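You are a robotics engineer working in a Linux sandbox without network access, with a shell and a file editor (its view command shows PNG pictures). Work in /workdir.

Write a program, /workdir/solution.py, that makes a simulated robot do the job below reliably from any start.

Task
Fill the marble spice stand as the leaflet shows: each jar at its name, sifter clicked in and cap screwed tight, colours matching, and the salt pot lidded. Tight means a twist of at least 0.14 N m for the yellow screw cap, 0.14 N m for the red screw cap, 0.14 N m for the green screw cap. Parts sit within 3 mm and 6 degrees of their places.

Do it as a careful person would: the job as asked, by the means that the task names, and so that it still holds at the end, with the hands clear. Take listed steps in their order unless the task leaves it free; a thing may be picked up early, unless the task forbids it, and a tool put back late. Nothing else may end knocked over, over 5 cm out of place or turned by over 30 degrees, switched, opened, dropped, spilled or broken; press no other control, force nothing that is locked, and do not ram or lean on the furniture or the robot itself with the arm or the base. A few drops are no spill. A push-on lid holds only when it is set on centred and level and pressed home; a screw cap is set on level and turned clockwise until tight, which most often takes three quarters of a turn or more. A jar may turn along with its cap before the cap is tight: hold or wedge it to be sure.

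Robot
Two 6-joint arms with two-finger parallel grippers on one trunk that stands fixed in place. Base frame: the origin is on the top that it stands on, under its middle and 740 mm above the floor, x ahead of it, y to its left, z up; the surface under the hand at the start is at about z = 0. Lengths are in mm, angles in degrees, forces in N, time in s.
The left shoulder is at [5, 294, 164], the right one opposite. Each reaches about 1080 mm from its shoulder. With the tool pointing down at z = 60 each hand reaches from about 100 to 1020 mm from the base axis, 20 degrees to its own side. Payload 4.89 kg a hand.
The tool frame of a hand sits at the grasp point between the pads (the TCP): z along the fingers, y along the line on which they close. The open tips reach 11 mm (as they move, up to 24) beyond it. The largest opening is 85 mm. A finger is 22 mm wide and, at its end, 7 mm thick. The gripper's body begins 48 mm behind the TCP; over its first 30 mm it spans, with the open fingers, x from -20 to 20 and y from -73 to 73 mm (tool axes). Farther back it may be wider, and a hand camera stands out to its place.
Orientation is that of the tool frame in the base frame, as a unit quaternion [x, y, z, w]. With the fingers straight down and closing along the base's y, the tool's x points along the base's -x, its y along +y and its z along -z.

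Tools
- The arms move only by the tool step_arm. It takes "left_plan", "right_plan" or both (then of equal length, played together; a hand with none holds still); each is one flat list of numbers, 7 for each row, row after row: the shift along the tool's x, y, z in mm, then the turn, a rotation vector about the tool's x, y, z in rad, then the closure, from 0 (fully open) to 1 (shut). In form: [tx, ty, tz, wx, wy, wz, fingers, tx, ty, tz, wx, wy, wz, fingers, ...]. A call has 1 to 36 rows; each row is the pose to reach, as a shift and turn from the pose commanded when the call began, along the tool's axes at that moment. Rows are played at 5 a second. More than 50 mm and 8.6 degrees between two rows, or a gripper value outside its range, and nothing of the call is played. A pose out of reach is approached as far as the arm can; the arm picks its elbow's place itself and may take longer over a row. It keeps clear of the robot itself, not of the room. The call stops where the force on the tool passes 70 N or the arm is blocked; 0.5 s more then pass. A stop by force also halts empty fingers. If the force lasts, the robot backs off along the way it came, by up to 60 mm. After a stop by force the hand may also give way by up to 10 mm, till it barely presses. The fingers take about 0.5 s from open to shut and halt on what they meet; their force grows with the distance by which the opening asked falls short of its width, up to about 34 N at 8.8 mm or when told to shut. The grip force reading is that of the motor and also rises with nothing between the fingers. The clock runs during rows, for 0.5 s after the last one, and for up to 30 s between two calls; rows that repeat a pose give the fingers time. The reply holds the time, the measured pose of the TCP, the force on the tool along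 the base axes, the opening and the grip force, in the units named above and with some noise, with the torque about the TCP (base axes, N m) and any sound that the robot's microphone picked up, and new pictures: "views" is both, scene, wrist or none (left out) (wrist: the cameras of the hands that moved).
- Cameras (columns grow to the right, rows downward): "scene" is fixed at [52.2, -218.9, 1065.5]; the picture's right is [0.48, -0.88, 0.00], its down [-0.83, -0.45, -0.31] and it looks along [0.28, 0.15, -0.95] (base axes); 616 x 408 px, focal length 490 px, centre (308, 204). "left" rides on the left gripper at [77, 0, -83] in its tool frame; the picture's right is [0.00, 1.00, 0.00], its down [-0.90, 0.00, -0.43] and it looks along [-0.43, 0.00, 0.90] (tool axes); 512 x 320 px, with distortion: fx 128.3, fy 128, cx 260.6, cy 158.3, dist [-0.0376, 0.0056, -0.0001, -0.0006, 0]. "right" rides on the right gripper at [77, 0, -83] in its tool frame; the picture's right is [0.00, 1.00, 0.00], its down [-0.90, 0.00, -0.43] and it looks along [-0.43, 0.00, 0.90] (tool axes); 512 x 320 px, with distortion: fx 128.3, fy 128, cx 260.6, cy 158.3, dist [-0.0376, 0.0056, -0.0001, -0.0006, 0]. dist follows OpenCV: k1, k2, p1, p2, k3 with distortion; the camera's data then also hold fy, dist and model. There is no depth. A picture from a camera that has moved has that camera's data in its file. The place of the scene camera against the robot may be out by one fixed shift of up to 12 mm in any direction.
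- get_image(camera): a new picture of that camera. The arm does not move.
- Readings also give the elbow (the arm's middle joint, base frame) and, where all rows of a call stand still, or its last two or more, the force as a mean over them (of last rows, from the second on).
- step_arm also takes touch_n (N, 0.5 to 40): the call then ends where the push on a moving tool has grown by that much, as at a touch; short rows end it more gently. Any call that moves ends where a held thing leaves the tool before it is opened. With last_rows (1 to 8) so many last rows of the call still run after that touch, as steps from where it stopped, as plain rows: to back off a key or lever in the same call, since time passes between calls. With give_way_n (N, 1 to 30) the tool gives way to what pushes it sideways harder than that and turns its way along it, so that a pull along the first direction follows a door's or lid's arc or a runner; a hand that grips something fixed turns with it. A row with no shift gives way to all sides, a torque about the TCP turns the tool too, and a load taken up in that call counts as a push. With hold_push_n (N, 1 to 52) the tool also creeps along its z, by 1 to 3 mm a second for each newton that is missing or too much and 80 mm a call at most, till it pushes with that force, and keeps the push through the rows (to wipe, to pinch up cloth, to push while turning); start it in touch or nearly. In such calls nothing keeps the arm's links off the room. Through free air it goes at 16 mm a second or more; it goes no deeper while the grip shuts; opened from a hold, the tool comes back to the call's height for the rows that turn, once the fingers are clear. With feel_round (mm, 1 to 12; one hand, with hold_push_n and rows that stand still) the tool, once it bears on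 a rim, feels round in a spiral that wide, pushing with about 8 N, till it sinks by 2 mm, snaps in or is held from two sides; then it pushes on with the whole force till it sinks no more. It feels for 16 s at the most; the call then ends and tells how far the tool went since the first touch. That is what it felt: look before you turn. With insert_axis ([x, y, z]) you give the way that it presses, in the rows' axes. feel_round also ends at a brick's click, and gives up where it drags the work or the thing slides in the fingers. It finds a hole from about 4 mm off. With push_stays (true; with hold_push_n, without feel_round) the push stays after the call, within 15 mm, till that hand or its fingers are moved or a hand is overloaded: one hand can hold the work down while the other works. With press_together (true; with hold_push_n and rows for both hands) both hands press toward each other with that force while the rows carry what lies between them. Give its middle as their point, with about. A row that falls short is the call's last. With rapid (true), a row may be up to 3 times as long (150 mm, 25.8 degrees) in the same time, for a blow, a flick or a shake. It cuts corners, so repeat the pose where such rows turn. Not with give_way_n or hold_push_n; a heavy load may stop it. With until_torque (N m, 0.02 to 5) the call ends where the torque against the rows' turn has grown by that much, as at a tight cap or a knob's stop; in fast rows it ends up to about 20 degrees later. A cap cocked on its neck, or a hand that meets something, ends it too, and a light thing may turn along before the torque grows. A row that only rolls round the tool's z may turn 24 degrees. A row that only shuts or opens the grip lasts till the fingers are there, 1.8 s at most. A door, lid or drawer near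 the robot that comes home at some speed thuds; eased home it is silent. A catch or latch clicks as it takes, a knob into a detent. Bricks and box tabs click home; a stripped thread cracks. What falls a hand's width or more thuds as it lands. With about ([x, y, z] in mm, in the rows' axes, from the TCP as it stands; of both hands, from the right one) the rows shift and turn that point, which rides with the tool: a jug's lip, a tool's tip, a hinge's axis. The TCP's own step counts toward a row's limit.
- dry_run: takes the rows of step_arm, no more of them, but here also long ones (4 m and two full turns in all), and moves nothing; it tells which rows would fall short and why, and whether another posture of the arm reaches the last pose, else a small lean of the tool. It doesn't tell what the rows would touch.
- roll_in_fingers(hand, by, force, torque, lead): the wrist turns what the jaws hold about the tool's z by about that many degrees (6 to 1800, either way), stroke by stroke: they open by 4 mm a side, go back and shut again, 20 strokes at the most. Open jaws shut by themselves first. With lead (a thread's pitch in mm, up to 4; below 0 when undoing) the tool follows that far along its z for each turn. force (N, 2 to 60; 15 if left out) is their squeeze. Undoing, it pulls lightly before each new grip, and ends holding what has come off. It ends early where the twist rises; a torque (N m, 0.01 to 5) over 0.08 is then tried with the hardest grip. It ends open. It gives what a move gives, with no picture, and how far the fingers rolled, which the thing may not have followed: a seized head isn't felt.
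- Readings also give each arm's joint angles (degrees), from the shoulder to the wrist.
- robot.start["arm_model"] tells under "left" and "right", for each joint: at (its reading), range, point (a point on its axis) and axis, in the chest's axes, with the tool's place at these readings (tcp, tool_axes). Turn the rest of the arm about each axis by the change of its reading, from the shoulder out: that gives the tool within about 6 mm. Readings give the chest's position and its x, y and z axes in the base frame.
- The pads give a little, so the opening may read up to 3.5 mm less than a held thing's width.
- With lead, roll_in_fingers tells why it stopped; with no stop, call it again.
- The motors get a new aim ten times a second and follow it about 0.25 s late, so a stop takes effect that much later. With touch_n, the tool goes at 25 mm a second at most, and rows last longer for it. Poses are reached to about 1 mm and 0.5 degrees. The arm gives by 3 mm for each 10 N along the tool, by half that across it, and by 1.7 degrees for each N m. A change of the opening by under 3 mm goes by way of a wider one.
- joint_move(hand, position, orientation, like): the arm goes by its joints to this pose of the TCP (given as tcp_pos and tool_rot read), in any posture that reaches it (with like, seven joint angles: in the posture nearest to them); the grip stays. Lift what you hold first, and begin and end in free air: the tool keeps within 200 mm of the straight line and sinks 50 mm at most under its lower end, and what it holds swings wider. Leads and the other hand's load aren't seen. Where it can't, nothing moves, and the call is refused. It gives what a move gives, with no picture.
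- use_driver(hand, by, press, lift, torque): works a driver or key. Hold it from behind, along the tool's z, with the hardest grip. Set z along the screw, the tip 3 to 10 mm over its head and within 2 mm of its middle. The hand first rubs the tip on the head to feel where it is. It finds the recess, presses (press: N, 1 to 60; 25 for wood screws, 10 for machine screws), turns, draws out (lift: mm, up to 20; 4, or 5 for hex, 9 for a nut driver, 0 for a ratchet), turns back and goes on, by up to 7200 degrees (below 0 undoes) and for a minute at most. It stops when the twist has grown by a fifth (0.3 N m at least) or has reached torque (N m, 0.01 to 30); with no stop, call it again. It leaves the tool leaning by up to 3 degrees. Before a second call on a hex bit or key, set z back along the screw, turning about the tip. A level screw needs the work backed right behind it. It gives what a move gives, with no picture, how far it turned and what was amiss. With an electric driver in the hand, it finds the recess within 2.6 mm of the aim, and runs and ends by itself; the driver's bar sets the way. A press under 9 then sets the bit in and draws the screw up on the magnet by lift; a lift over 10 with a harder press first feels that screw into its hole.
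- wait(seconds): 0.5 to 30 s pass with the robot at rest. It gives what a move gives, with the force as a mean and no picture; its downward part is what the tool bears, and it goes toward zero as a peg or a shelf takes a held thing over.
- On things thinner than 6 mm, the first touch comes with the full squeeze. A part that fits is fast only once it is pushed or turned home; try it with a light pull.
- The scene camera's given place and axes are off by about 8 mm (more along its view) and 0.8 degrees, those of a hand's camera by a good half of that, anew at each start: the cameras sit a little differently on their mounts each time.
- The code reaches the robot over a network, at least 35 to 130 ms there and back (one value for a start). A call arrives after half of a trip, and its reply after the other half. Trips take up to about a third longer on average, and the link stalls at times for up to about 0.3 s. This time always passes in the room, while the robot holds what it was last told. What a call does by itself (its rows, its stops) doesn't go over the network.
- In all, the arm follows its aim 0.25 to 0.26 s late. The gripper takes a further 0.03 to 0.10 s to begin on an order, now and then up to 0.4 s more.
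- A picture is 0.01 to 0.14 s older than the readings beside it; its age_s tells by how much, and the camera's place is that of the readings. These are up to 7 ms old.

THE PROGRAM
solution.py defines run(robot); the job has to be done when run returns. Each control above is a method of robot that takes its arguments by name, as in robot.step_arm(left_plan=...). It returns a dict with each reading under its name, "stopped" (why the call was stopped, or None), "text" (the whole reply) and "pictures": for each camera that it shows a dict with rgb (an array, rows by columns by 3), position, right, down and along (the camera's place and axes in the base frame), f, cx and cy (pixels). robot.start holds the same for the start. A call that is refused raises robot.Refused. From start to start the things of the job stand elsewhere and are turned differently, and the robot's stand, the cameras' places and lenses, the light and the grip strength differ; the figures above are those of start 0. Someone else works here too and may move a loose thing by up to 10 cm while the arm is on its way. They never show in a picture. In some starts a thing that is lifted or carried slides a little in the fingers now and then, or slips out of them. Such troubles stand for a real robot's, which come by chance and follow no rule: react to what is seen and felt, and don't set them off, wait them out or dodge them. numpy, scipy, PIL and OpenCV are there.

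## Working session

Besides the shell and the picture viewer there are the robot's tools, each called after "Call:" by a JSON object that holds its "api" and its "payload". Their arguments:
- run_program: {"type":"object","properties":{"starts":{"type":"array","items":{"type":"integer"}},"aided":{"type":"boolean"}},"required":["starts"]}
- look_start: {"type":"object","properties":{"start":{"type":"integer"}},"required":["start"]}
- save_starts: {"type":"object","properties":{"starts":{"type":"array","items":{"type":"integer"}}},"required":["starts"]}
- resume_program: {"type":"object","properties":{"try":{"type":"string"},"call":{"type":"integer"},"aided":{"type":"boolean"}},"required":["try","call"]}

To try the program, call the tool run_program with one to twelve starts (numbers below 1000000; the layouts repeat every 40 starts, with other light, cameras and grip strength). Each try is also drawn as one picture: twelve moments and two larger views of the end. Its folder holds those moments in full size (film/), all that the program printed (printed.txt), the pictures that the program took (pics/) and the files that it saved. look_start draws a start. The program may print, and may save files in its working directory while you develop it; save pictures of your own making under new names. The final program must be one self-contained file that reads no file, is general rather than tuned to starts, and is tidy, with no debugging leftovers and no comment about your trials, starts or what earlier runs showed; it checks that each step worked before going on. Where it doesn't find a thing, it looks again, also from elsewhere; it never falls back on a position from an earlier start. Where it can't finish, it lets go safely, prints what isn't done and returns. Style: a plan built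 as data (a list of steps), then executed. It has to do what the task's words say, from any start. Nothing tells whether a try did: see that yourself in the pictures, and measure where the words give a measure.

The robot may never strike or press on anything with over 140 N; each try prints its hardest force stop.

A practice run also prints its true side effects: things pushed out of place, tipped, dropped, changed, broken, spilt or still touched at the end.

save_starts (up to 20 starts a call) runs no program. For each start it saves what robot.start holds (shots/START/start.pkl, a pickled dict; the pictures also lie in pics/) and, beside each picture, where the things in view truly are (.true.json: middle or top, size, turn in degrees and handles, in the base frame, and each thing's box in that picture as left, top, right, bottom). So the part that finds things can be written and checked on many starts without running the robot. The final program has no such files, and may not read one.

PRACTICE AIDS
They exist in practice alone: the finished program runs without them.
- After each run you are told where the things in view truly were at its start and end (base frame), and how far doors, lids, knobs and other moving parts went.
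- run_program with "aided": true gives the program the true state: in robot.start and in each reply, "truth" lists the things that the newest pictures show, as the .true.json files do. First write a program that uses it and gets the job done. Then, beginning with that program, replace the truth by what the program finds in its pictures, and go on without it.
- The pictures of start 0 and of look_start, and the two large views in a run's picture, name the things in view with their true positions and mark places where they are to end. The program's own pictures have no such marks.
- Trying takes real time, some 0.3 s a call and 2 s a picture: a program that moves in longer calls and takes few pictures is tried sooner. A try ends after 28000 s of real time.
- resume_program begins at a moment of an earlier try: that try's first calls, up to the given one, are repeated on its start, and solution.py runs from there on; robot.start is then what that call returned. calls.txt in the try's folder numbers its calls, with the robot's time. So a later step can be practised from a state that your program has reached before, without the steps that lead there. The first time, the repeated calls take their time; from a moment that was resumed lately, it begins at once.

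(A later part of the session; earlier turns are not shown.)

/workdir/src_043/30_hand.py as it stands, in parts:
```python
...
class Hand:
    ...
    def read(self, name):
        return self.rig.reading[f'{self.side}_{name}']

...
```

Call:
{"api": "run_program", "payload": {"starts": [494,495,496,497,498,499,500,501,502,503,504,505]}}

```text
start 494: the program ran to its end; ended at 867 s after 466 calls; force stops 0; side effects: none; picture: runs/043_start494/film.png
truly, at the start (base frame, mm): marble spice stand middle [342.0, 14.0, 20.0], turned -87.0 degrees; square turmeric jar middle [303.0, 251.0, 52.0], turned -108.0 degrees; square paprika jar middle [514.0, 331.0, 22.0], turned 69.0 degrees; square parsley jar middle [258.0, 330.0, 52.0], turned -40.0 degrees; salt pot middle [449.0, 52.0, 28.0], turned 126.0 degrees; salt pot lid middle [590.0, -260.0, 14.0], turned 31.0 degrees; yellow sifter middle [231.0, -321.0, 13.0], turned 128.0 degrees; yellow screw cap middle [424.0, -382.0, 18.0], turned 13.0 degrees; red sifter middle [192.0, -429.0, 5.0], turned 120.0 degrees; red screw cap middle [340.0, -203.0, 18.0], turned 90.0 degrees; green sifter middle [282.0, -201.0, 13.0], turned 4.0 degrees; green screw cap middle [374.0, -275.0, 18.0], turned 52.0 degrees; spice stand leaflet middle [623.0, 50.0, 133.0], turned -92.0 degrees; beige jar board middle [332.0, 331.0, 4.0], turned -91.0 degrees; whiting steak middle [592.0, 459.0, 17.0], turned -84.0 degrees; whiting steak middle [648.0, 462.0, 17.0], turned 98.0 degrees
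truly, at the end (base frame, mm): marble spice stand middle [342.0, 14.0, 20.0], turned -87.0 degrees; square turmeric jar middle [336.0, 127.0, 58.0], turned -178.0 degrees; square paprika jar middle [340.0, 52.0, 58.0], turned -87.0 degrees; square parsley jar middle [344.0, -23.0, 58.0], turned -88.0 degrees; salt pot middle [349.0, -98.0, 42.0], turned 117.0 degrees; salt pot lid middle [349.0, -98.0, 75.0], turned 60.0 degrees; yellow screw cap middle [336.0, 127.0, 100.0], turned -109.0 degrees; red screw cap middle [340.0, 52.0, 100.0], turned -82.0 degrees; green screw cap middle [344.0, -23.0, 100.0], turned -106.0 degrees; whiting steak middle [592.0, 459.0, 17.0], turned -84.0 degrees; beige jar board middle [332.0, 331.0, 4.0], turned -91.0 degrees; whiting steak middle [592.0, 524.0, 17.0], turned 95.0 degrees; grey cap board middle [340.0, -273.0, 4.0], turned -90.0 degrees; whiting steak middle [648.0, 462.0, 17.0], turned 98.0 degrees; whiting dish middle [620.0, 522.0, 6.0], turned -90.0 degrees; whiting steak middle [647.0, 521.0, 17.0], turned -98.0 degrees
The spice stand is filled.

start 495: the program ran to its end; ended at 871 s after 450 calls; force stops 0; side effects: none; picture: runs/043_start495/film.png
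truly, at the start (base frame, mm): marble spice stand middle [269.0, 7.0, 20.0], turned -19.0 degrees; square turmeric jar middle [131.0, 161.0, 44.0], turned -169.0 degrees; square paprika jar middle [362.0, 297.0, 52.0], turned -175.0 degrees; square parsley jar middle [162.0, 353.0, 52.0], turned 165.0 degrees; salt pot middle [364.0, 215.0, 36.0], turned -155.0 degrees; salt pot lid middle [392.0, -353.0, 22.0], turned 131.0 degrees; yellow sifter middle [106.0, -209.0, 5.0], turned 66.0 degrees; yellow screw cap middle [292.0, -395.0, 15.0], turned 13.0 degrees; red sifter middle [171.0, -364.0, 10.0], turned 117.0 degrees; red screw cap middle [323.0, -206.0, 18.0], turned 82.0 degrees; green sifter middle [250.0, -157.0, 13.0], turned 128.0 degrees; green screw cap middle [287.0, -270.0, 18.0], turned -144.0 degrees; grey cap board middle [313.0, -275.0, 4.0], turned -98.0 degrees; spice stand leaflet middle [570.0, 22.0, 133.0], turned -90.0 degrees; whiting steak middle [542.0, 459.0, 17.0], turned -84.0 degrees; whiting steak middle [598.0, 461.0, 17.0], turned 98.0 degrees
truly, at the end (base frame, mm): marble spice stand middle [269.0, 7.0, 20.0], turned -19.0 degrees; square turmeric jar middle [163.0, 43.0, 58.0], turned 160.0 degrees; square paprika jar middle [234.0, 19.0, 58.0], turned 160.0 degrees; square parsley jar middle [305.0, -5.0, 58.0], turned 160.0 degrees; salt pot middle [377.0, -29.0, 42.0], turned -174.0 degrees; salt pot lid middle [377.0, -30.0, 75.0], turned 151.0 degrees; yellow screw cap middle [163.0, 43.0, 100.0], turned -142.0 degrees; red screw cap middle [234.0, 19.0, 100.0], turned -63.0 degrees; green screw cap middle [305.0, -5.0, 100.0], turned 58.0 degrees; whiting steak middle [542.0, 459.0, 17.0], turned -84.0 degrees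; whiting steak middle [542.0, 523.0, 17.0], turned 95.0 degrees; whiting steak middle [598.0, 461.0, 17.0], turned 98.0 degrees; whiting steak middle [597.0, 521.0, 17.0], turned -98.0 degrees; whiting dish middle [570.0, 522.0, 6.0], turned -90.0 degrees; whiting steak middle [541.0, 583.0, 17.0], turned -102.0 degrees; grey cap board middle [313.0, -275.0, 4.0], turned -98.0 degrees
The spice stand is filled.

start 496: the program ran to its end; ended at 846 s after 445 calls; force stops 0; side effects: none; picture: runs/043_start496/film.png
truly, at the start (base frame, mm): marble spice stand middle [331.0, -7.0, 20.0], turned 162.0 degrees; square turmeric jar middle [256.0, 125.0, 44.0], turned 169.0 degrees; square paprika jar middle [389.0, 307.0, 52.0], turned 82.0 degrees; square parsley jar middle [204.0, 234.0, 47.0], turned -115.0 degrees; salt pot middle [385.0, 224.0, 36.0], turned -16.0 degrees; salt pot lid middle [475.0, -251.0, 22.0], turned -165.0 degrees; yellow sifter middle [78.0, -140.0, 5.0], turned 139.0 degrees; yellow screw cap middle [308.0, -391.0, 15.0], turned 92.0 degrees; red sifter middle [94.0, -259.0, 5.0], turned -33.0 degrees; red screw cap middle [349.0, -183.0, 18.0], turned -85.0 degrees; green sifter middle [249.0, -174.0, 13.0], turned -16.0 degrees; green screw cap middle [291.0, -268.0, 18.0], turned 32.0 degrees; spice stand leaflet middle [618.0, 44.0, 133.0], turned -88.0 degrees; grey cap board middle [358.0, -269.0, 4.0], turned -94.0 degrees; beige jar board middle [338.0, 300.0, 4.0], turned -81.0 degrees; whiting steak middle [592.0, 459.0, 17.0], turned -84.0 degrees
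truly, at the end (base frame, mm): marble spice stand middle [331.0, -7.0, 20.0], turned 161.0 degrees; square turmeric jar middle [438.0, -42.0, 58.0], turned 161.0 degrees; square paprika jar middle [367.0, -19.0, 58.0], turned 72.0 degrees; square parsley jar middle [296.0, 5.0, 58.0], turned -19.0 degrees; salt pot middle [225.0, 30.0, 42.0], turned -35.0 degrees; salt pot lid middle [225.0, 30.0, 75.0], turned -163.0 degrees; yellow screw cap middle [438.0, -42.0, 100.0], turned -82.0 degrees; red screw cap middle [367.0, -19.0, 100.0], turned 112.0 degrees; green screw cap middle [296.0, 5.0, 100.0], turned -126.0 degrees; whiting steak middle [592.0, 459.0, 17.0], turned -84.0 degrees; beige jar board middle [338.0, 300.0, 4.0], turned -81.0 degrees; whiting steak middle [592.0, 523.0, 17.0], turned 95.0 degrees; grey cap board middle [358.0, -269.0, 4.0], turned -94.0 degrees; whiting steak middle [648.0, 461.0, 17.0], turned 98.0 degrees; whiting dish middle [620.0, 522.0, 6.0], turned -90.0 degrees; whiting steak middle [647.0, 521.0, 17.0], turned -98.0 degrees
The spice stand is filled.

start 497: the program ran to its end; ended at 979 s after 535 calls; force stops 0; side effects: none; picture: runs/043_start497/film.png
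truly, at the start (base frame, mm): marble spice stand middle [332.0, -18.0, 20.0], turned -5.0 degrees; square turmeric jar middle [242.0, 194.0, 52.0], turned -61.0 degrees; square paprika jar middle [540.0, 252.0, 44.0], turned 24.0 degrees; square parsley jar middle [289.0, 303.0, 52.0], turned -82.0 degrees; salt pot middle [435.0, 100.0, 28.0], turned 30.0 degrees; salt pot lid middle [398.0, -231.0, 22.0], turned 85.0 degrees; yellow sifter middle [271.0, -348.0, 13.0], turned 113.0 degrees; yellow screw cap middle [423.0, -387.0, 18.0], turned -132.0 degrees; red sifter middle [186.0, -379.0, 5.0], turned 80.0 degrees; red screw cap middle [294.0, -236.0, 18.0], turned 122.0 degrees; green sifter middle [212.0, -279.0, 13.0], turned -110.0 degrees; green screw cap middle [318.0, -303.0, 18.0], turned -87.0 degrees; grey cap board middle [343.0, -317.0, 4.0], turned -67.0 degrees; spice stand leaflet middle [632.0, -33.0, 133.0], turned -89.0 degrees; beige jar board middle [343.0, 257.0, 4.0], turned -91.0 degrees
truly, at the end (base frame, mm): marble spice stand middle [332.0, -18.0, 20.0], turned -5.0 degrees; square turmeric jar middle [220.0, -7.0, 58.0], turned -96.0 degrees; square paprika jar middle [294.0, -14.0, 58.0], turned 84.0 degrees; square parsley jar middle [369.0, -21.0, 58.0], turned 174.0 degrees; salt pot middle [445.0, -29.0, 42.0], turned 29.0 degrees; salt pot lid middle [446.0, -28.0, 75.0], turned 120.0 degrees; yellow screw cap middle [220.0, -7.0, 100.0], turned 108.0 degrees; red screw cap middle [294.0, -14.0, 100.0], turned -48.0 degrees; green screw cap middle [369.0, -21.0, 100.0], turned 82.0 degrees; whiting steak middle [592.0, 409.0, 17.0], turned -84.0 degrees; grey cap board middle [343.0, -317.0, 4.0], turned -67.0 degrees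; whiting steak middle [592.0, 474.0, 17.0], turned 95.0 degrees; whiting steak middle [591.0, 533.0, 17.0], turned -102.0 degrees; beige jar board middle [343.0, 257.0, 4.0], turned -91.0 degrees; whiting dish middle [620.0, 472.0, 6.0], turned -90.0 degrees; whiting steak middle [648.0, 412.0, 17.0], turned 98.0 degrees
salt pot lid: the salt pot lid is not centred
The spice stand is filled.

start 498: the program ran to its end; ended at 872 s after 484 calls; force stops 0; side effects: none; picture: runs/043_start498/film.png
truly, at the start (base frame, mm): marble spice stand middle [278.0, -70.0, 20.0], turned -30.0 degrees; square turmeric jar middle [196.0, 211.0, 47.0], turned 66.0 degrees; square paprika jar middle [374.0, 327.0, 44.0], turned -10.0 degrees; square parsley jar middle [172.0, 303.0, 44.0], turned -43.0 degrees; salt pot middle [395.0, 157.0, 36.0], turned 90.0 degrees; salt pot lid middle [405.0, -309.0, 22.0], turned -119.0 degrees; yellow sifter middle [121.0, -254.0, 5.0], turned 18.0 degrees; yellow screw cap middle [332.0, -514.0, 10.0], turned 7.0 degrees; red sifter middle [225.0, -475.0, 13.0], turned -71.0 degrees; red screw cap middle [376.0, -227.0, 10.0], turned 24.0 degrees; green sifter middle [256.0, -236.0, 5.0], turned -63.0 degrees; green screw cap middle [335.0, -341.0, 18.0], turned -173.0 degrees; spice stand leaflet middle [617.0, -79.0, 133.0], turned -87.0 degrees; grey cap board middle [340.0, -373.0, 4.0], turned -90.0 degrees; whiting steak middle [592.0, 359.0, 17.0], turned -84.0 degrees; whiting steak middle [648.0, 362.0, 17.0], turned 98.0 degrees
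truly, at the end (base frame, mm): marble spice stand middle [278.0, -70.0, 20.0], turned -30.0 degrees; square turmeric jar middle [180.0, -13.0, 58.0], turned 149.0 degrees; square paprika jar middle [245.0, -50.0, 58.0], turned -31.0 degrees; square parsley jar middle [310.0, -89.0, 58.0], turned -121.0 degrees; salt pot middle [375.0, -126.0, 42.0], turned 61.0 degrees; salt pot lid middle [375.0, -126.0, 75.0], turned -127.0 degrees; yellow screw cap middle [180.0, -13.0, 100.0], turned -39.0 degrees; red screw cap middle [245.0, -50.0, 100.0], turned -151.0 degrees; green screw cap middle [310.0, -89.0, 100.0], turned 53.0 degrees; grey cap board middle [340.0, -373.0, 4.0], turned -90.0 degrees; whiting steak middle [592.0, 424.0, 17.0], turned 95.0 degrees; whiting steak middle [592.0, 359.0, 17.0], turned -84.0 degrees; whiting steak middle [591.0, 483.0, 17.0], turned -102.0 degrees; whiting dish middle [620.0, 422.0, 6.0], turned -90.0 degrees; whiting steak middle [647.0, 421.0, 17.0], turned -98.0 degrees; whiting steak middle [648.0, 362.0, 17.0], turned 98.0 degrees
The spice stand is filled.

start 499: the program ran to its end; ended at 914 s after 466 calls; force stops 0; side effects: none; picture: runs/043_start499/film.png
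truly, at the start (base frame, mm): marble spice stand middle [317.0, 62.0, 20.0], turned -87.0 degrees; square turmeric jar middle [162.0, 171.0, 44.0], turned 41.0 degrees; square paprika jar middle [348.0, 407.0, 52.0], turned -97.0 degrees; square parsley jar middle [63.0, 221.0, 44.0], turned 132.0 degrees; salt pot middle [334.0, 324.0, 36.0], turned -169.0 degrees; salt pot lid middle [389.0, -198.0, 22.0], turned 54.0 degrees; yellow sifter middle [20.0, -181.0, 5.0], turned -149.0 degrees; yellow screw cap middle [303.0, -252.0, 18.0], turned 126.0 degrees; red sifter middle [59.0, -284.0, 5.0], turned -39.0 degrees; red screw cap middle [290.0, -153.0, 18.0], turned 90.0 degrees; green sifter middle [162.0, -34.0, 5.0], turned 52.0 degrees; green screw cap middle [229.0, -217.0, 18.0], turned -22.0 degrees; spice stand leaflet middle [556.0, 87.0, 133.0], turned -90.0 degrees; grey cap board middle [290.0, -223.0, 4.0], turned -90.0 degrees; beige jar board middle [292.0, 363.0, 4.0], turned -91.0 degrees
truly, at the end (base frame, mm): marble spice stand middle [317.0, 62.0, 20.0], turned -87.0 degrees; square turmeric jar middle [312.0, 174.0, 58.0], turned 1.0 degrees; square paprika jar middle [316.0, 99.0, 58.0], turned -178.0 degrees; square parsley jar middle [319.0, 25.0, 58.0], turned -88.0 degrees; salt pot middle [323.0, -50.0, 42.0], turned 147.0 degrees; salt pot lid middle [323.0, -50.0, 75.0], turned 72.0 degrees; yellow screw cap middle [312.0, 174.0, 100.0], turned -32.0 degrees; red screw cap middle [316.0, 99.0, 100.0], turned -83.0 degrees; green screw cap middle [319.0, 25.0, 100.0], turned -173.0 degrees; whiting steak middle [542.0, 509.0, 17.0], turned -84.0 degrees; beige jar board middle [292.0, 363.0, 4.0], turned -91.0 degrees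; whiting steak middle [598.0, 511.0, 17.0], turned 98.0 degrees; whiting steak middle [542.0, 573.0, 17.0], turned 95.0 degrees; whiting steak middle [597.0, 571.0, 17.0], turned -98.0 degrees; whiting dish middle [570.0, 572.0, 6.0], turned -90.0 degrees; whiting steak middle [541.0, 633.0, 17.0], turned -102.0 degrees
parsley jar: the parsley jar has left the fingers
The spice stand is filled.

start 500: the program ran to its end; ended at 912 s after 502 calls; force stops 0; side effects: none; picture: runs/043_start500/film.png
truly, at the start (base frame, mm): marble spice stand middle [280.0, 14.0, 20.0], turned 163.0 degrees; square turmeric jar middle [226.0, 162.0, 44.0], turned -5.0 degrees; square paprika jar middle [355.0, 308.0, 52.0], turned -111.0 degrees; square parsley jar middle [238.0, 381.0, 52.0], turned -95.0 degrees; salt pot middle [454.0, 265.0, 28.0], turned -178.0 degrees; salt pot lid middle [349.0, -244.0, 22.0], turned -81.0 degrees; yellow sifter middle [150.0, -304.0, 13.0], turned 4.0 degrees; yellow screw cap middle [178.0, -442.0, 10.0], turned -153.0 degrees; red sifter middle [182.0, -352.0, 13.0], turned -81.0 degrees; red screw cap middle [277.0, -205.0, 18.0], turned 81.0 degrees; green sifter middle [238.0, -128.0, 5.0], turned 51.0 degrees; green screw cap middle [267.0, -274.0, 18.0], turned 81.0 degrees; spice stand leaflet middle [575.0, 10.0, 133.0], turned -91.0 degrees; whiting steak middle [598.0, 461.0, 17.0], turned 98.0 degrees; whiting steak middle [542.0, 459.0, 17.0], turned -84.0 degrees; grey cap board middle [267.0, -274.0, 4.0], turned -99.0 degrees
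truly, at the end (base frame, mm): marble spice stand middle [280.0, 14.0, 20.0], turned 163.0 degrees; square turmeric jar middle [388.0, -18.0, 58.0], turned -18.0 degrees; square paprika jar middle [316.0, 4.0, 58.0], turned -107.0 degrees; square parsley jar middle [244.0, 25.0, 58.0], turned 73.0 degrees; salt pot middle [172.0, 47.0, 42.0], turned 163.0 degrees; salt pot lid middle [171.0, 47.0, 75.0], turned 12.0 degrees; yellow screw cap middle [388.0, -18.0, 100.0], turned 76.0 degrees; red screw cap middle [316.0, 4.0, 100.0], turned -82.0 degrees; green screw cap middle [244.0, 25.0, 100.0], turned -76.0 degrees; whiting steak middle [542.0, 459.0, 17.0], turned -84.0 degrees; whiting steak middle [542.0, 523.0, 17.0], turned 95.0 degrees; whiting steak middle [598.0, 461.0, 17.0], turned 98.0 degrees; whiting steak middle [597.0, 521.0, 17.0], turned -98.0 degrees; whiting dish middle [570.0, 522.0, 6.0], turned -90.0 degrees; whiting steak middle [541.0, 583.0, 17.0], turned -102.0 degrees; beige jar board middle [281.0, 324.0, 4.0], turned -104.0 degrees
turmeric jar: the fingers have not closed on the turmeric jar as they should
The spice stand is filled.

start 501: the program ran to its end; ended at 1107 s after 585 calls; force stops 0; side effects: none; picture: runs/043_start501/film.png
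truly, at the start (base frame, mm): marble spice stand middle [283.0, -87.0, 20.0], turned 46.0 degrees; square turmeric jar middle [254.0, 168.0, 52.0], turned 169.0 degrees; square paprika jar middle [419.0, 265.0, 52.0], turned -132.0 degrees; square parsley jar middle [154.0, 254.0, 22.0], turned 86.0 degrees; salt pot middle [460.0, 174.0, 32.0], turned -17.0 degrees; salt pot lid middle [424.0, -388.0, 22.0], turned -131.0 degrees; yellow sifter middle [267.0, -349.0, 13.0], turned 20.0 degrees; yellow screw cap middle [298.0, -447.0, 18.0], turned 108.0 degrees; red sifter middle [209.0, -520.0, 5.0], turned -92.0 degrees; red screw cap middle [332.0, -272.0, 18.0], turned -169.0 degrees; green sifter middle [195.0, -287.0, 10.0], turned -67.0 degrees; green screw cap middle [331.0, -374.0, 18.0], turned 95.0 degrees; spice stand leaflet middle [609.0, -56.0, 133.0], turned -93.0 degrees; grey cap board middle [331.0, -374.0, 4.0], turned -85.0 degrees; beige jar board middle [338.0, 213.0, 4.0], turned -94.0 degrees; whiting steak middle [592.0, 359.0, 17.0], turned -84.0 degrees
truly, at the end (base frame, mm): marble spice stand middle [283.0, -87.0, 20.0], turned 46.0 degrees; square turmeric jar middle [204.0, -167.0, 58.0], turned -136.0 degrees; square paprika jar middle [256.0, -113.0, 58.0], turned 135.0 degrees; square parsley jar middle [309.0, -60.0, 58.0], turned 134.0 degrees; salt pot middle [362.0, -7.0, 42.0], turned -73.0 degrees; salt pot lid middle [361.0, -7.0, 75.0], turned -81.0 degrees; yellow screw cap middle [204.0, -167.0, 100.0], turned 7.0 degrees; red screw cap middle [256.0, -113.0, 100.0], turned 48.0 degrees; green screw cap middle [309.0, -60.0, 100.0], turned -100.0 degrees; grey cap board middle [331.0, -374.0, 4.0], turned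 -85.0 degrees; whiting steak middle [592.0, 424.0, 17.0], turned 95.0 degrees; whiting steak middle [592.0, 359.0, 17.0], turned -84.0 degrees; whiting steak middle [591.0, 483.0, 17.0], turned -102.0 degrees; whiting dish middle [620.0, 422.0, 6.0], turned -90.0 degrees; whiting steak middle [647.0, 421.0, 17.0], turned -98.0 degrees; whiting steak middle [648.0, 362.0, 17.0], turned 98.0 degrees
turmeric jar: the turmeric jar has left the fingers
green cap: the green cap is not where it was
The spice stand is filled.

start 502: the program ran to its end; ended at 896 s after 482 calls; force stops 0; side effects: none; picture: runs/043_start502/film.png
truly, at the start (base frame, mm): marble spice stand middle [221.0, 55.0, 20.0], turned -176.0 degrees; square turmeric jar middle [283.0, 232.0, 52.0], turned 83.0 degrees; square paprika jar middle [581.0, 341.0, 44.0], turned 152.0 degrees; square parsley jar middle [255.0, 341.0, 52.0], turned -161.0 degrees; salt pot middle [458.0, 256.0, 31.0], turned -126.0 degrees; salt pot lid middle [459.0, -207.0, 18.0], turned -3.0 degrees; yellow sifter middle [253.0, -309.0, 13.0], turned 7.0 degrees; yellow screw cap middle [339.0, -355.0, 18.0], turned 95.0 degrees; red sifter middle [261.0, -361.0, 13.0], turned 95.0 degrees; red screw cap middle [306.0, -213.0, 18.0], turned -10.0 degrees; green sifter middle [240.0, -109.0, 5.0], turned 13.0 degrees; green screw cap middle [333.0, -285.0, 18.0], turned 95.0 degrees; spice stand leaflet middle [620.0, -2.0, 133.0], turned -87.0 degrees; beige jar board middle [328.0, 319.0, 4.0], turned -92.0 degrees; grey cap board middle [333.0, -285.0, 4.0], turned -85.0 degrees; whiting steak middle [592.0, 459.0, 17.0], turned -84.0 degrees
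truly, at the end (base frame, mm): marble spice stand middle [221.0, 55.0, 20.0], turned -176.0 degrees; square turmeric jar middle [334.0, 64.0, 58.0], turned 3.0 degrees; square paprika jar middle [259.0, 58.0, 58.0], turned -176.0 degrees; square parsley jar middle [184.0, 52.0, 58.0], turned -175.0 degrees; salt pot middle [110.0, 47.0, 42.0], turned 129.0 degrees; salt pot lid middle [110.0, 48.0, 75.0], turned -19.0 degrees; yellow screw cap middle [334.0, 64.0, 100.0], turned -77.0 degrees; red screw cap middle [259.0, 58.0, 100.0], turned -172.0 degrees; green screw cap middle [184.0, 52.0, 100.0], turned -55.0 degrees; whiting steak middle [592.0, 459.0, 17.0], turned -84.0 degrees; beige jar board middle [328.0, 319.0, 4.0], turned -92.0 degrees; whiting steak middle [592.0, 523.0, 17.0], turned 95.0 degrees; grey cap board middle [333.0, -285.0, 4.0], turned -85.0 degrees; whiting steak middle [648.0, 461.0, 17.0], turned 98.0 degrees; whiting steak middle [591.0, 583.0, 17.0], turned -102.0 degrees; whiting dish middle [620.0, 522.0, 6.0], turned -90.0 degrees
salt pot lid: the salt pot lid has left the fingers
The spice stand is filled.

start 503: the program ran to its end; ended at 879 s after 476 calls; force stops 0; side effects: none; picture: runs/043_start503/film.png
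truly, at the start (base frame, mm): marble spice stand middle [354.0, -81.0, 20.0], turned 146.0 degrees; square turmeric jar middle [264.0, 203.0, 52.0], turned -27.0 degrees; square paprika jar middle [496.0, 189.0, 44.0], turned 119.0 degrees; salt pot middle [418.0, 130.0, 36.0], turned 11.0 degrees; salt pot lid middle [447.0, -434.0, 22.0], turned 57.0 degrees; yellow sifter middle [276.0, -375.0, 13.0], turned 87.0 degrees; yellow screw cap middle [350.0, -523.0, 10.0], turned -63.0 degrees; red sifter middle [225.0, -441.0, 11.0], turned 99.0 degrees; red screw cap middle [382.0, -317.0, 18.0], turned 10.0 degrees; green sifter middle [305.0, -238.0, 5.0], turned -101.0 degrees; green screw cap middle [354.0, -378.0, 18.0], turned 87.0 degrees; spice stand leaflet middle [625.0, -103.0, 133.0], turned -89.0 degrees; grey cap board middle [354.0, -378.0, 4.0], turned -93.0 degrees; beige jar board middle [340.0, 202.0, 4.0], turned -90.0 degrees; whiting steak middle [592.0, 359.0, 17.0], turned -84.0 degrees; whiting steak middle [648.0, 362.0, 17.0], turned 98.0 degrees
truly, at the end (base frame, mm): marble spice stand middle [354.0, -81.0, 20.0], turned 146.0 degrees; square turmeric jar middle [448.0, -144.0, 58.0], turned -34.0 degrees; square paprika jar middle [386.0, -102.0, 58.0], turned 146.0 degrees; square parsley jar middle [323.0, -61.0, 58.0], turned 145.0 degrees; salt pot middle [259.0, -19.0, 42.0], turned -9.0 degrees; salt pot lid middle [259.0, -20.0, 75.0], turned 166.0 degrees; yellow screw cap middle [448.0, -144.0, 100.0], turned -143.0 degrees; red screw cap middle [386.0, -102.0, 100.0], turned -143.0 degrees; green screw cap middle [323.0, -61.0, 100.0], turned -61.0 degrees; grey cap board middle [354.0, -378.0, 4.0], turned -93.0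 degrees; whiting steak middle [592.0, 424.0, 17.0], turned 95.0 degrees; whiting steak middle [592.0, 359.0, 17.0], turned -84.0 degrees; whiting steak middle [591.0, 483.0, 17.0], turned -102.0 degrees; whiting dish middle [620.0, 422.0, 6.0], turned -90.0 degrees; whiting steak middle [647.0, 421.0, 17.0], turned -98.0 degrees; whiting steak middle [648.0, 362.0, 17.0], turned 98.0 degrees
yellow sifter: the fingers have not closed on the yellow sifter as they should
The spice stand is filled.

start 504: the program ran to its end; ended at 856 s after 447 calls; force stops 0; side effects: none; picture: runs/043_start504/film.png
truly, at the start (base frame, mm): marble spice stand middle [229.0, 55.0, 20.0], turned 175.0 degrees; square turmeric jar middle [233.0, 334.0, 52.0], turned 86.0 degrees; square paprika jar middle [434.0, 416.0, 44.0], turned 58.0 degrees; square parsley jar middle [224.0, 416.0, 52.0], turned -153.0 degrees; salt pot middle [399.0, 189.0, 28.0], turned 153.0 degrees; salt pot lid middle [396.0, -169.0, 22.0], turned 51.0 degrees; yellow sifter middle [8.0, -100.0, 5.0], turned -84.0 degrees; yellow screw cap middle [225.0, -235.0, 18.0], turned -86.0 degrees; red sifter middle [181.0, -296.0, 12.0], turned -146.0 degrees; red screw cap middle [281.0, -55.0, 10.0], turned -11.0 degrees; green sifter middle [193.0, -46.0, 5.0], turned 119.0 degrees; green screw cap middle [304.0, -215.0, 18.0], turned 90.0 degrees; spice stand leaflet middle [575.0, 79.0, 133.0], turned -89.0 degrees; whiting steak middle [542.0, 573.0, 17.0], turned 95.0 degrees; whiting steak middle [597.0, 571.0, 17.0], turned -98.0 degrees; whiting steak middle [542.0, 509.0, 17.0], turned -84.0 degrees
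truly, at the end (base frame, mm): marble spice stand middle [229.0, 55.0, 20.0], turned 175.0 degrees; square turmeric jar middle [341.0, 45.0, 58.0], turned -7.0 degrees; square paprika jar middle [266.0, 52.0, 58.0], turned 85.0 degrees; square parsley jar middle [192.0, 59.0, 58.0], turned 84.0 degrees; salt pot middle [118.0, 66.0, 42.0], turned 26.0 degrees; salt pot lid middle [119.0, 66.0, 75.0], turned 47.0 degrees; yellow screw cap middle [341.0, 45.0, 100.0], turned 98.0 degrees; red screw cap middle [266.0, 52.0, 100.0], turned -177.0 degrees; green screw cap middle [192.0, 59.0, 100.0], turned -56.0 degrees; whiting steak middle [542.0, 509.0, 17.0], turned -84.0 degrees; whiting steak middle [542.0, 573.0, 17.0], turned 95.0 degrees; beige jar board middle [269.0, 359.0, 4.0], turned -75.0 degrees; whiting steak middle [597.0, 571.0, 17.0], turned -98.0 degrees; whiting dish middle [570.0, 572.0, 6.0], turned -90.0 degrees; grey cap board middle [304.0, -215.0, 4.0], turned -90.0 degrees; spice stand leaflet middle [575.0, 79.0, 133.0], turned -89.0 degrees
The spice stand is filled.

start 505: the program ran to its end; ended at 971 s after 509 calls; force stops 0; side effects: none; picture: runs/043_start505/film.png
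truly, at the start (base frame, mm): marble spice stand middle [308.0, 28.0, 20.0], turned -90.0 degrees; square turmeric jar middle [209.0, 254.0, 52.0], turned 178.0 degrees; square paprika jar middle [376.0, 395.0, 52.0], turned 47.0 degrees; square parsley jar middle [244.0, 401.0, 52.0], turned -58.0 degrees; salt pot middle [414.0, 264.0, 36.0], turned 1.0 degrees; salt pot lid middle [426.0, -278.0, 19.0], turned -85.0 degrees; yellow sifter middle [218.0, -287.0, 13.0], turned 92.0 degrees; yellow screw cap middle [408.0, -391.0, 15.0], turned -179.0 degrees; red sifter middle [228.0, -350.0, 13.0], turned -162.0 degrees; red screw cap middle [314.0, -180.0, 18.0], turned 79.0 degrees; green sifter middle [216.0, -217.0, 13.0], turned 92.0 degrees; green screw cap middle [296.0, -284.0, 18.0], turned 92.0 degrees; spice stand leaflet middle [566.0, 46.0, 133.0], turned -94.0 degrees; whiting steak middle [542.0, 459.0, 17.0], turned -84.0 degrees; whiting steak middle [598.0, 461.0, 17.0], turned 98.0 degrees; whiting steak middle [597.0, 521.0, 17.0], turned -98.0 degrees
truly, at the end (base frame, mm): marble spice stand middle [308.0, 28.0, 20.0], turned -90.0 degrees; square turmeric jar middle [308.0, 140.0, 58.0], turned 180.0 degrees; square paprika jar middle [308.0, 65.0, 58.0], turned -1.0 degrees; square parsley jar middle [308.0, -10.0, 58.0], turned 180.0 degrees; salt pot middle [307.0, -85.0, 42.0], turned -35.0 degrees; salt pot lid middle [307.0, -85.0, 75.0], turned -47.0 degrees; yellow screw cap middle [308.0, 140.0, 100.0], turned 93.0 degrees; red screw cap middle [308.0, 65.0, 100.0], turned -104.0 degrees; green screw cap middle [308.0, -10.0, 100.0], turned -63.0 degrees; whiting steak middle [542.0, 459.0, 17.0], turned -84.0 degrees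; whiting steak middle [542.0, 523.0, 17.0], turned 95.0 degrees; whiting steak middle [598.0, 461.0, 17.0], turned 98.0 degrees; beige jar board middle [318.0, 309.0, 4.0], turned -93.0 degrees; whiting steak middle [597.0, 521.0, 17.0], turned -98.0 degrees; whiting dish middle [570.0, 522.0, 6.0], turned -90.0 degrees; whiting steak middle [541.0, 583.0, 17.0], turned -102.0 degrees
The spice stand is filled.
```

```bash
cd /workdir && cat > dev/off.py <<'E'
import numpy as np,sys
def check(D):
    for s,(st,*P) in D.items():
        a=np.radians(st[2]); u=np.array([np.cos(a),np.sin(a)])
        off=[np.linalg.norm(np.array(p[:2])-st[:2]-u*x) for p,x in zip(P,(-112.5,-37.5,37.5,112.5,112.5))]
        print(s,np.round(off,1),[(p[2]-st[2]+45)%90-45 for p in P[:3]])
E
python3 - <<'E'
exec(open('/workdir/dev/off.py').read())
check({494:[(342,14,-87),(336,127,-178),(340,52,-87),(344,-23,-88),(349,-98),(349,-98)],
495:[(269,7,-19),(163,43,160),(234,19,160),(305,-5,160),(377,-29),(377,-30)],
496:[(331,-7,161),(438,-42,161),(367,-19,72),(296,5,-19),(225,30),(225,30)],
497:[(332,-18,-5),(220,-7,-96),(294,-14,84),(369,-21,174),(445,-29),(446,-28)],
498:[(278,-70,-30),(180,-13,149),(245,-50,-31),(310,-89,-121),(375,-126),(375,-126)],
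499:[(317,62,-87),(312,174,1),(316,99,-178),(319,25,-88),(323,-50),(323,-50)],
500:[(280,14,163),(388,-18,-18),(316,4,-107),(244,25,73),(172,47),(171,47)],
501:[(283,-87,46),(204,-167,-136),(256,-113,135),(309,-60,134),(362,-7),(361,-7)],
502:[(221,55,-176),(334,64,3),(259,58,-176),(184,52,-175),(110,47),(110,48)],
503:[(354,-81,146),(448,-144,-34),(386,-102,146),(323,-61,145),(259,-19),(259,-20)],
504:[(229,55,175),(341,45,-7),(266,52,85),(192,59,84),(118,66),(119,66)],
505:[(308,28,-90),(308,140,180),(308,65,-1),(308,-10,180),(307,-85),(307,-85)]})
E
```

```text
494 [0.7 0.6 0.5 1.2 1.2] [-1, 0, -1]
495 [0.7 0.5 0.6 1.7 1.7] [-1, -1, -1]
496 [1.7 0.6 0.5 0.5 0.5] [0, 1, 0]
497 [1.2 1.  0.4 1.5 1.9] [-1, -1, -1]
498 [0.9 1.4 0.5 0.5 0.5] [-1, -1, -1]
499 [1.  1.1 0.5 0.4 0.4] [-2, -1, -1]
500 [1.  1.  0.1 0.4 1.4] [-1, 0, 0]
501 [1.3 1.4 0.1 1.3 0.9] [-2, -1, -2]
502 [1.4 0.7 0.6 1.2 1.5] [-1, 0, 1]
503 [0.7 0.9 1.  2.  2.6] [0, 0, -1]
504 [0.2 0.4 0.8 1.6 2.4] [-2, 0, -1]
505 [0.5 0.5 0.5 1.1 1.1] [0, -1, 0]
```

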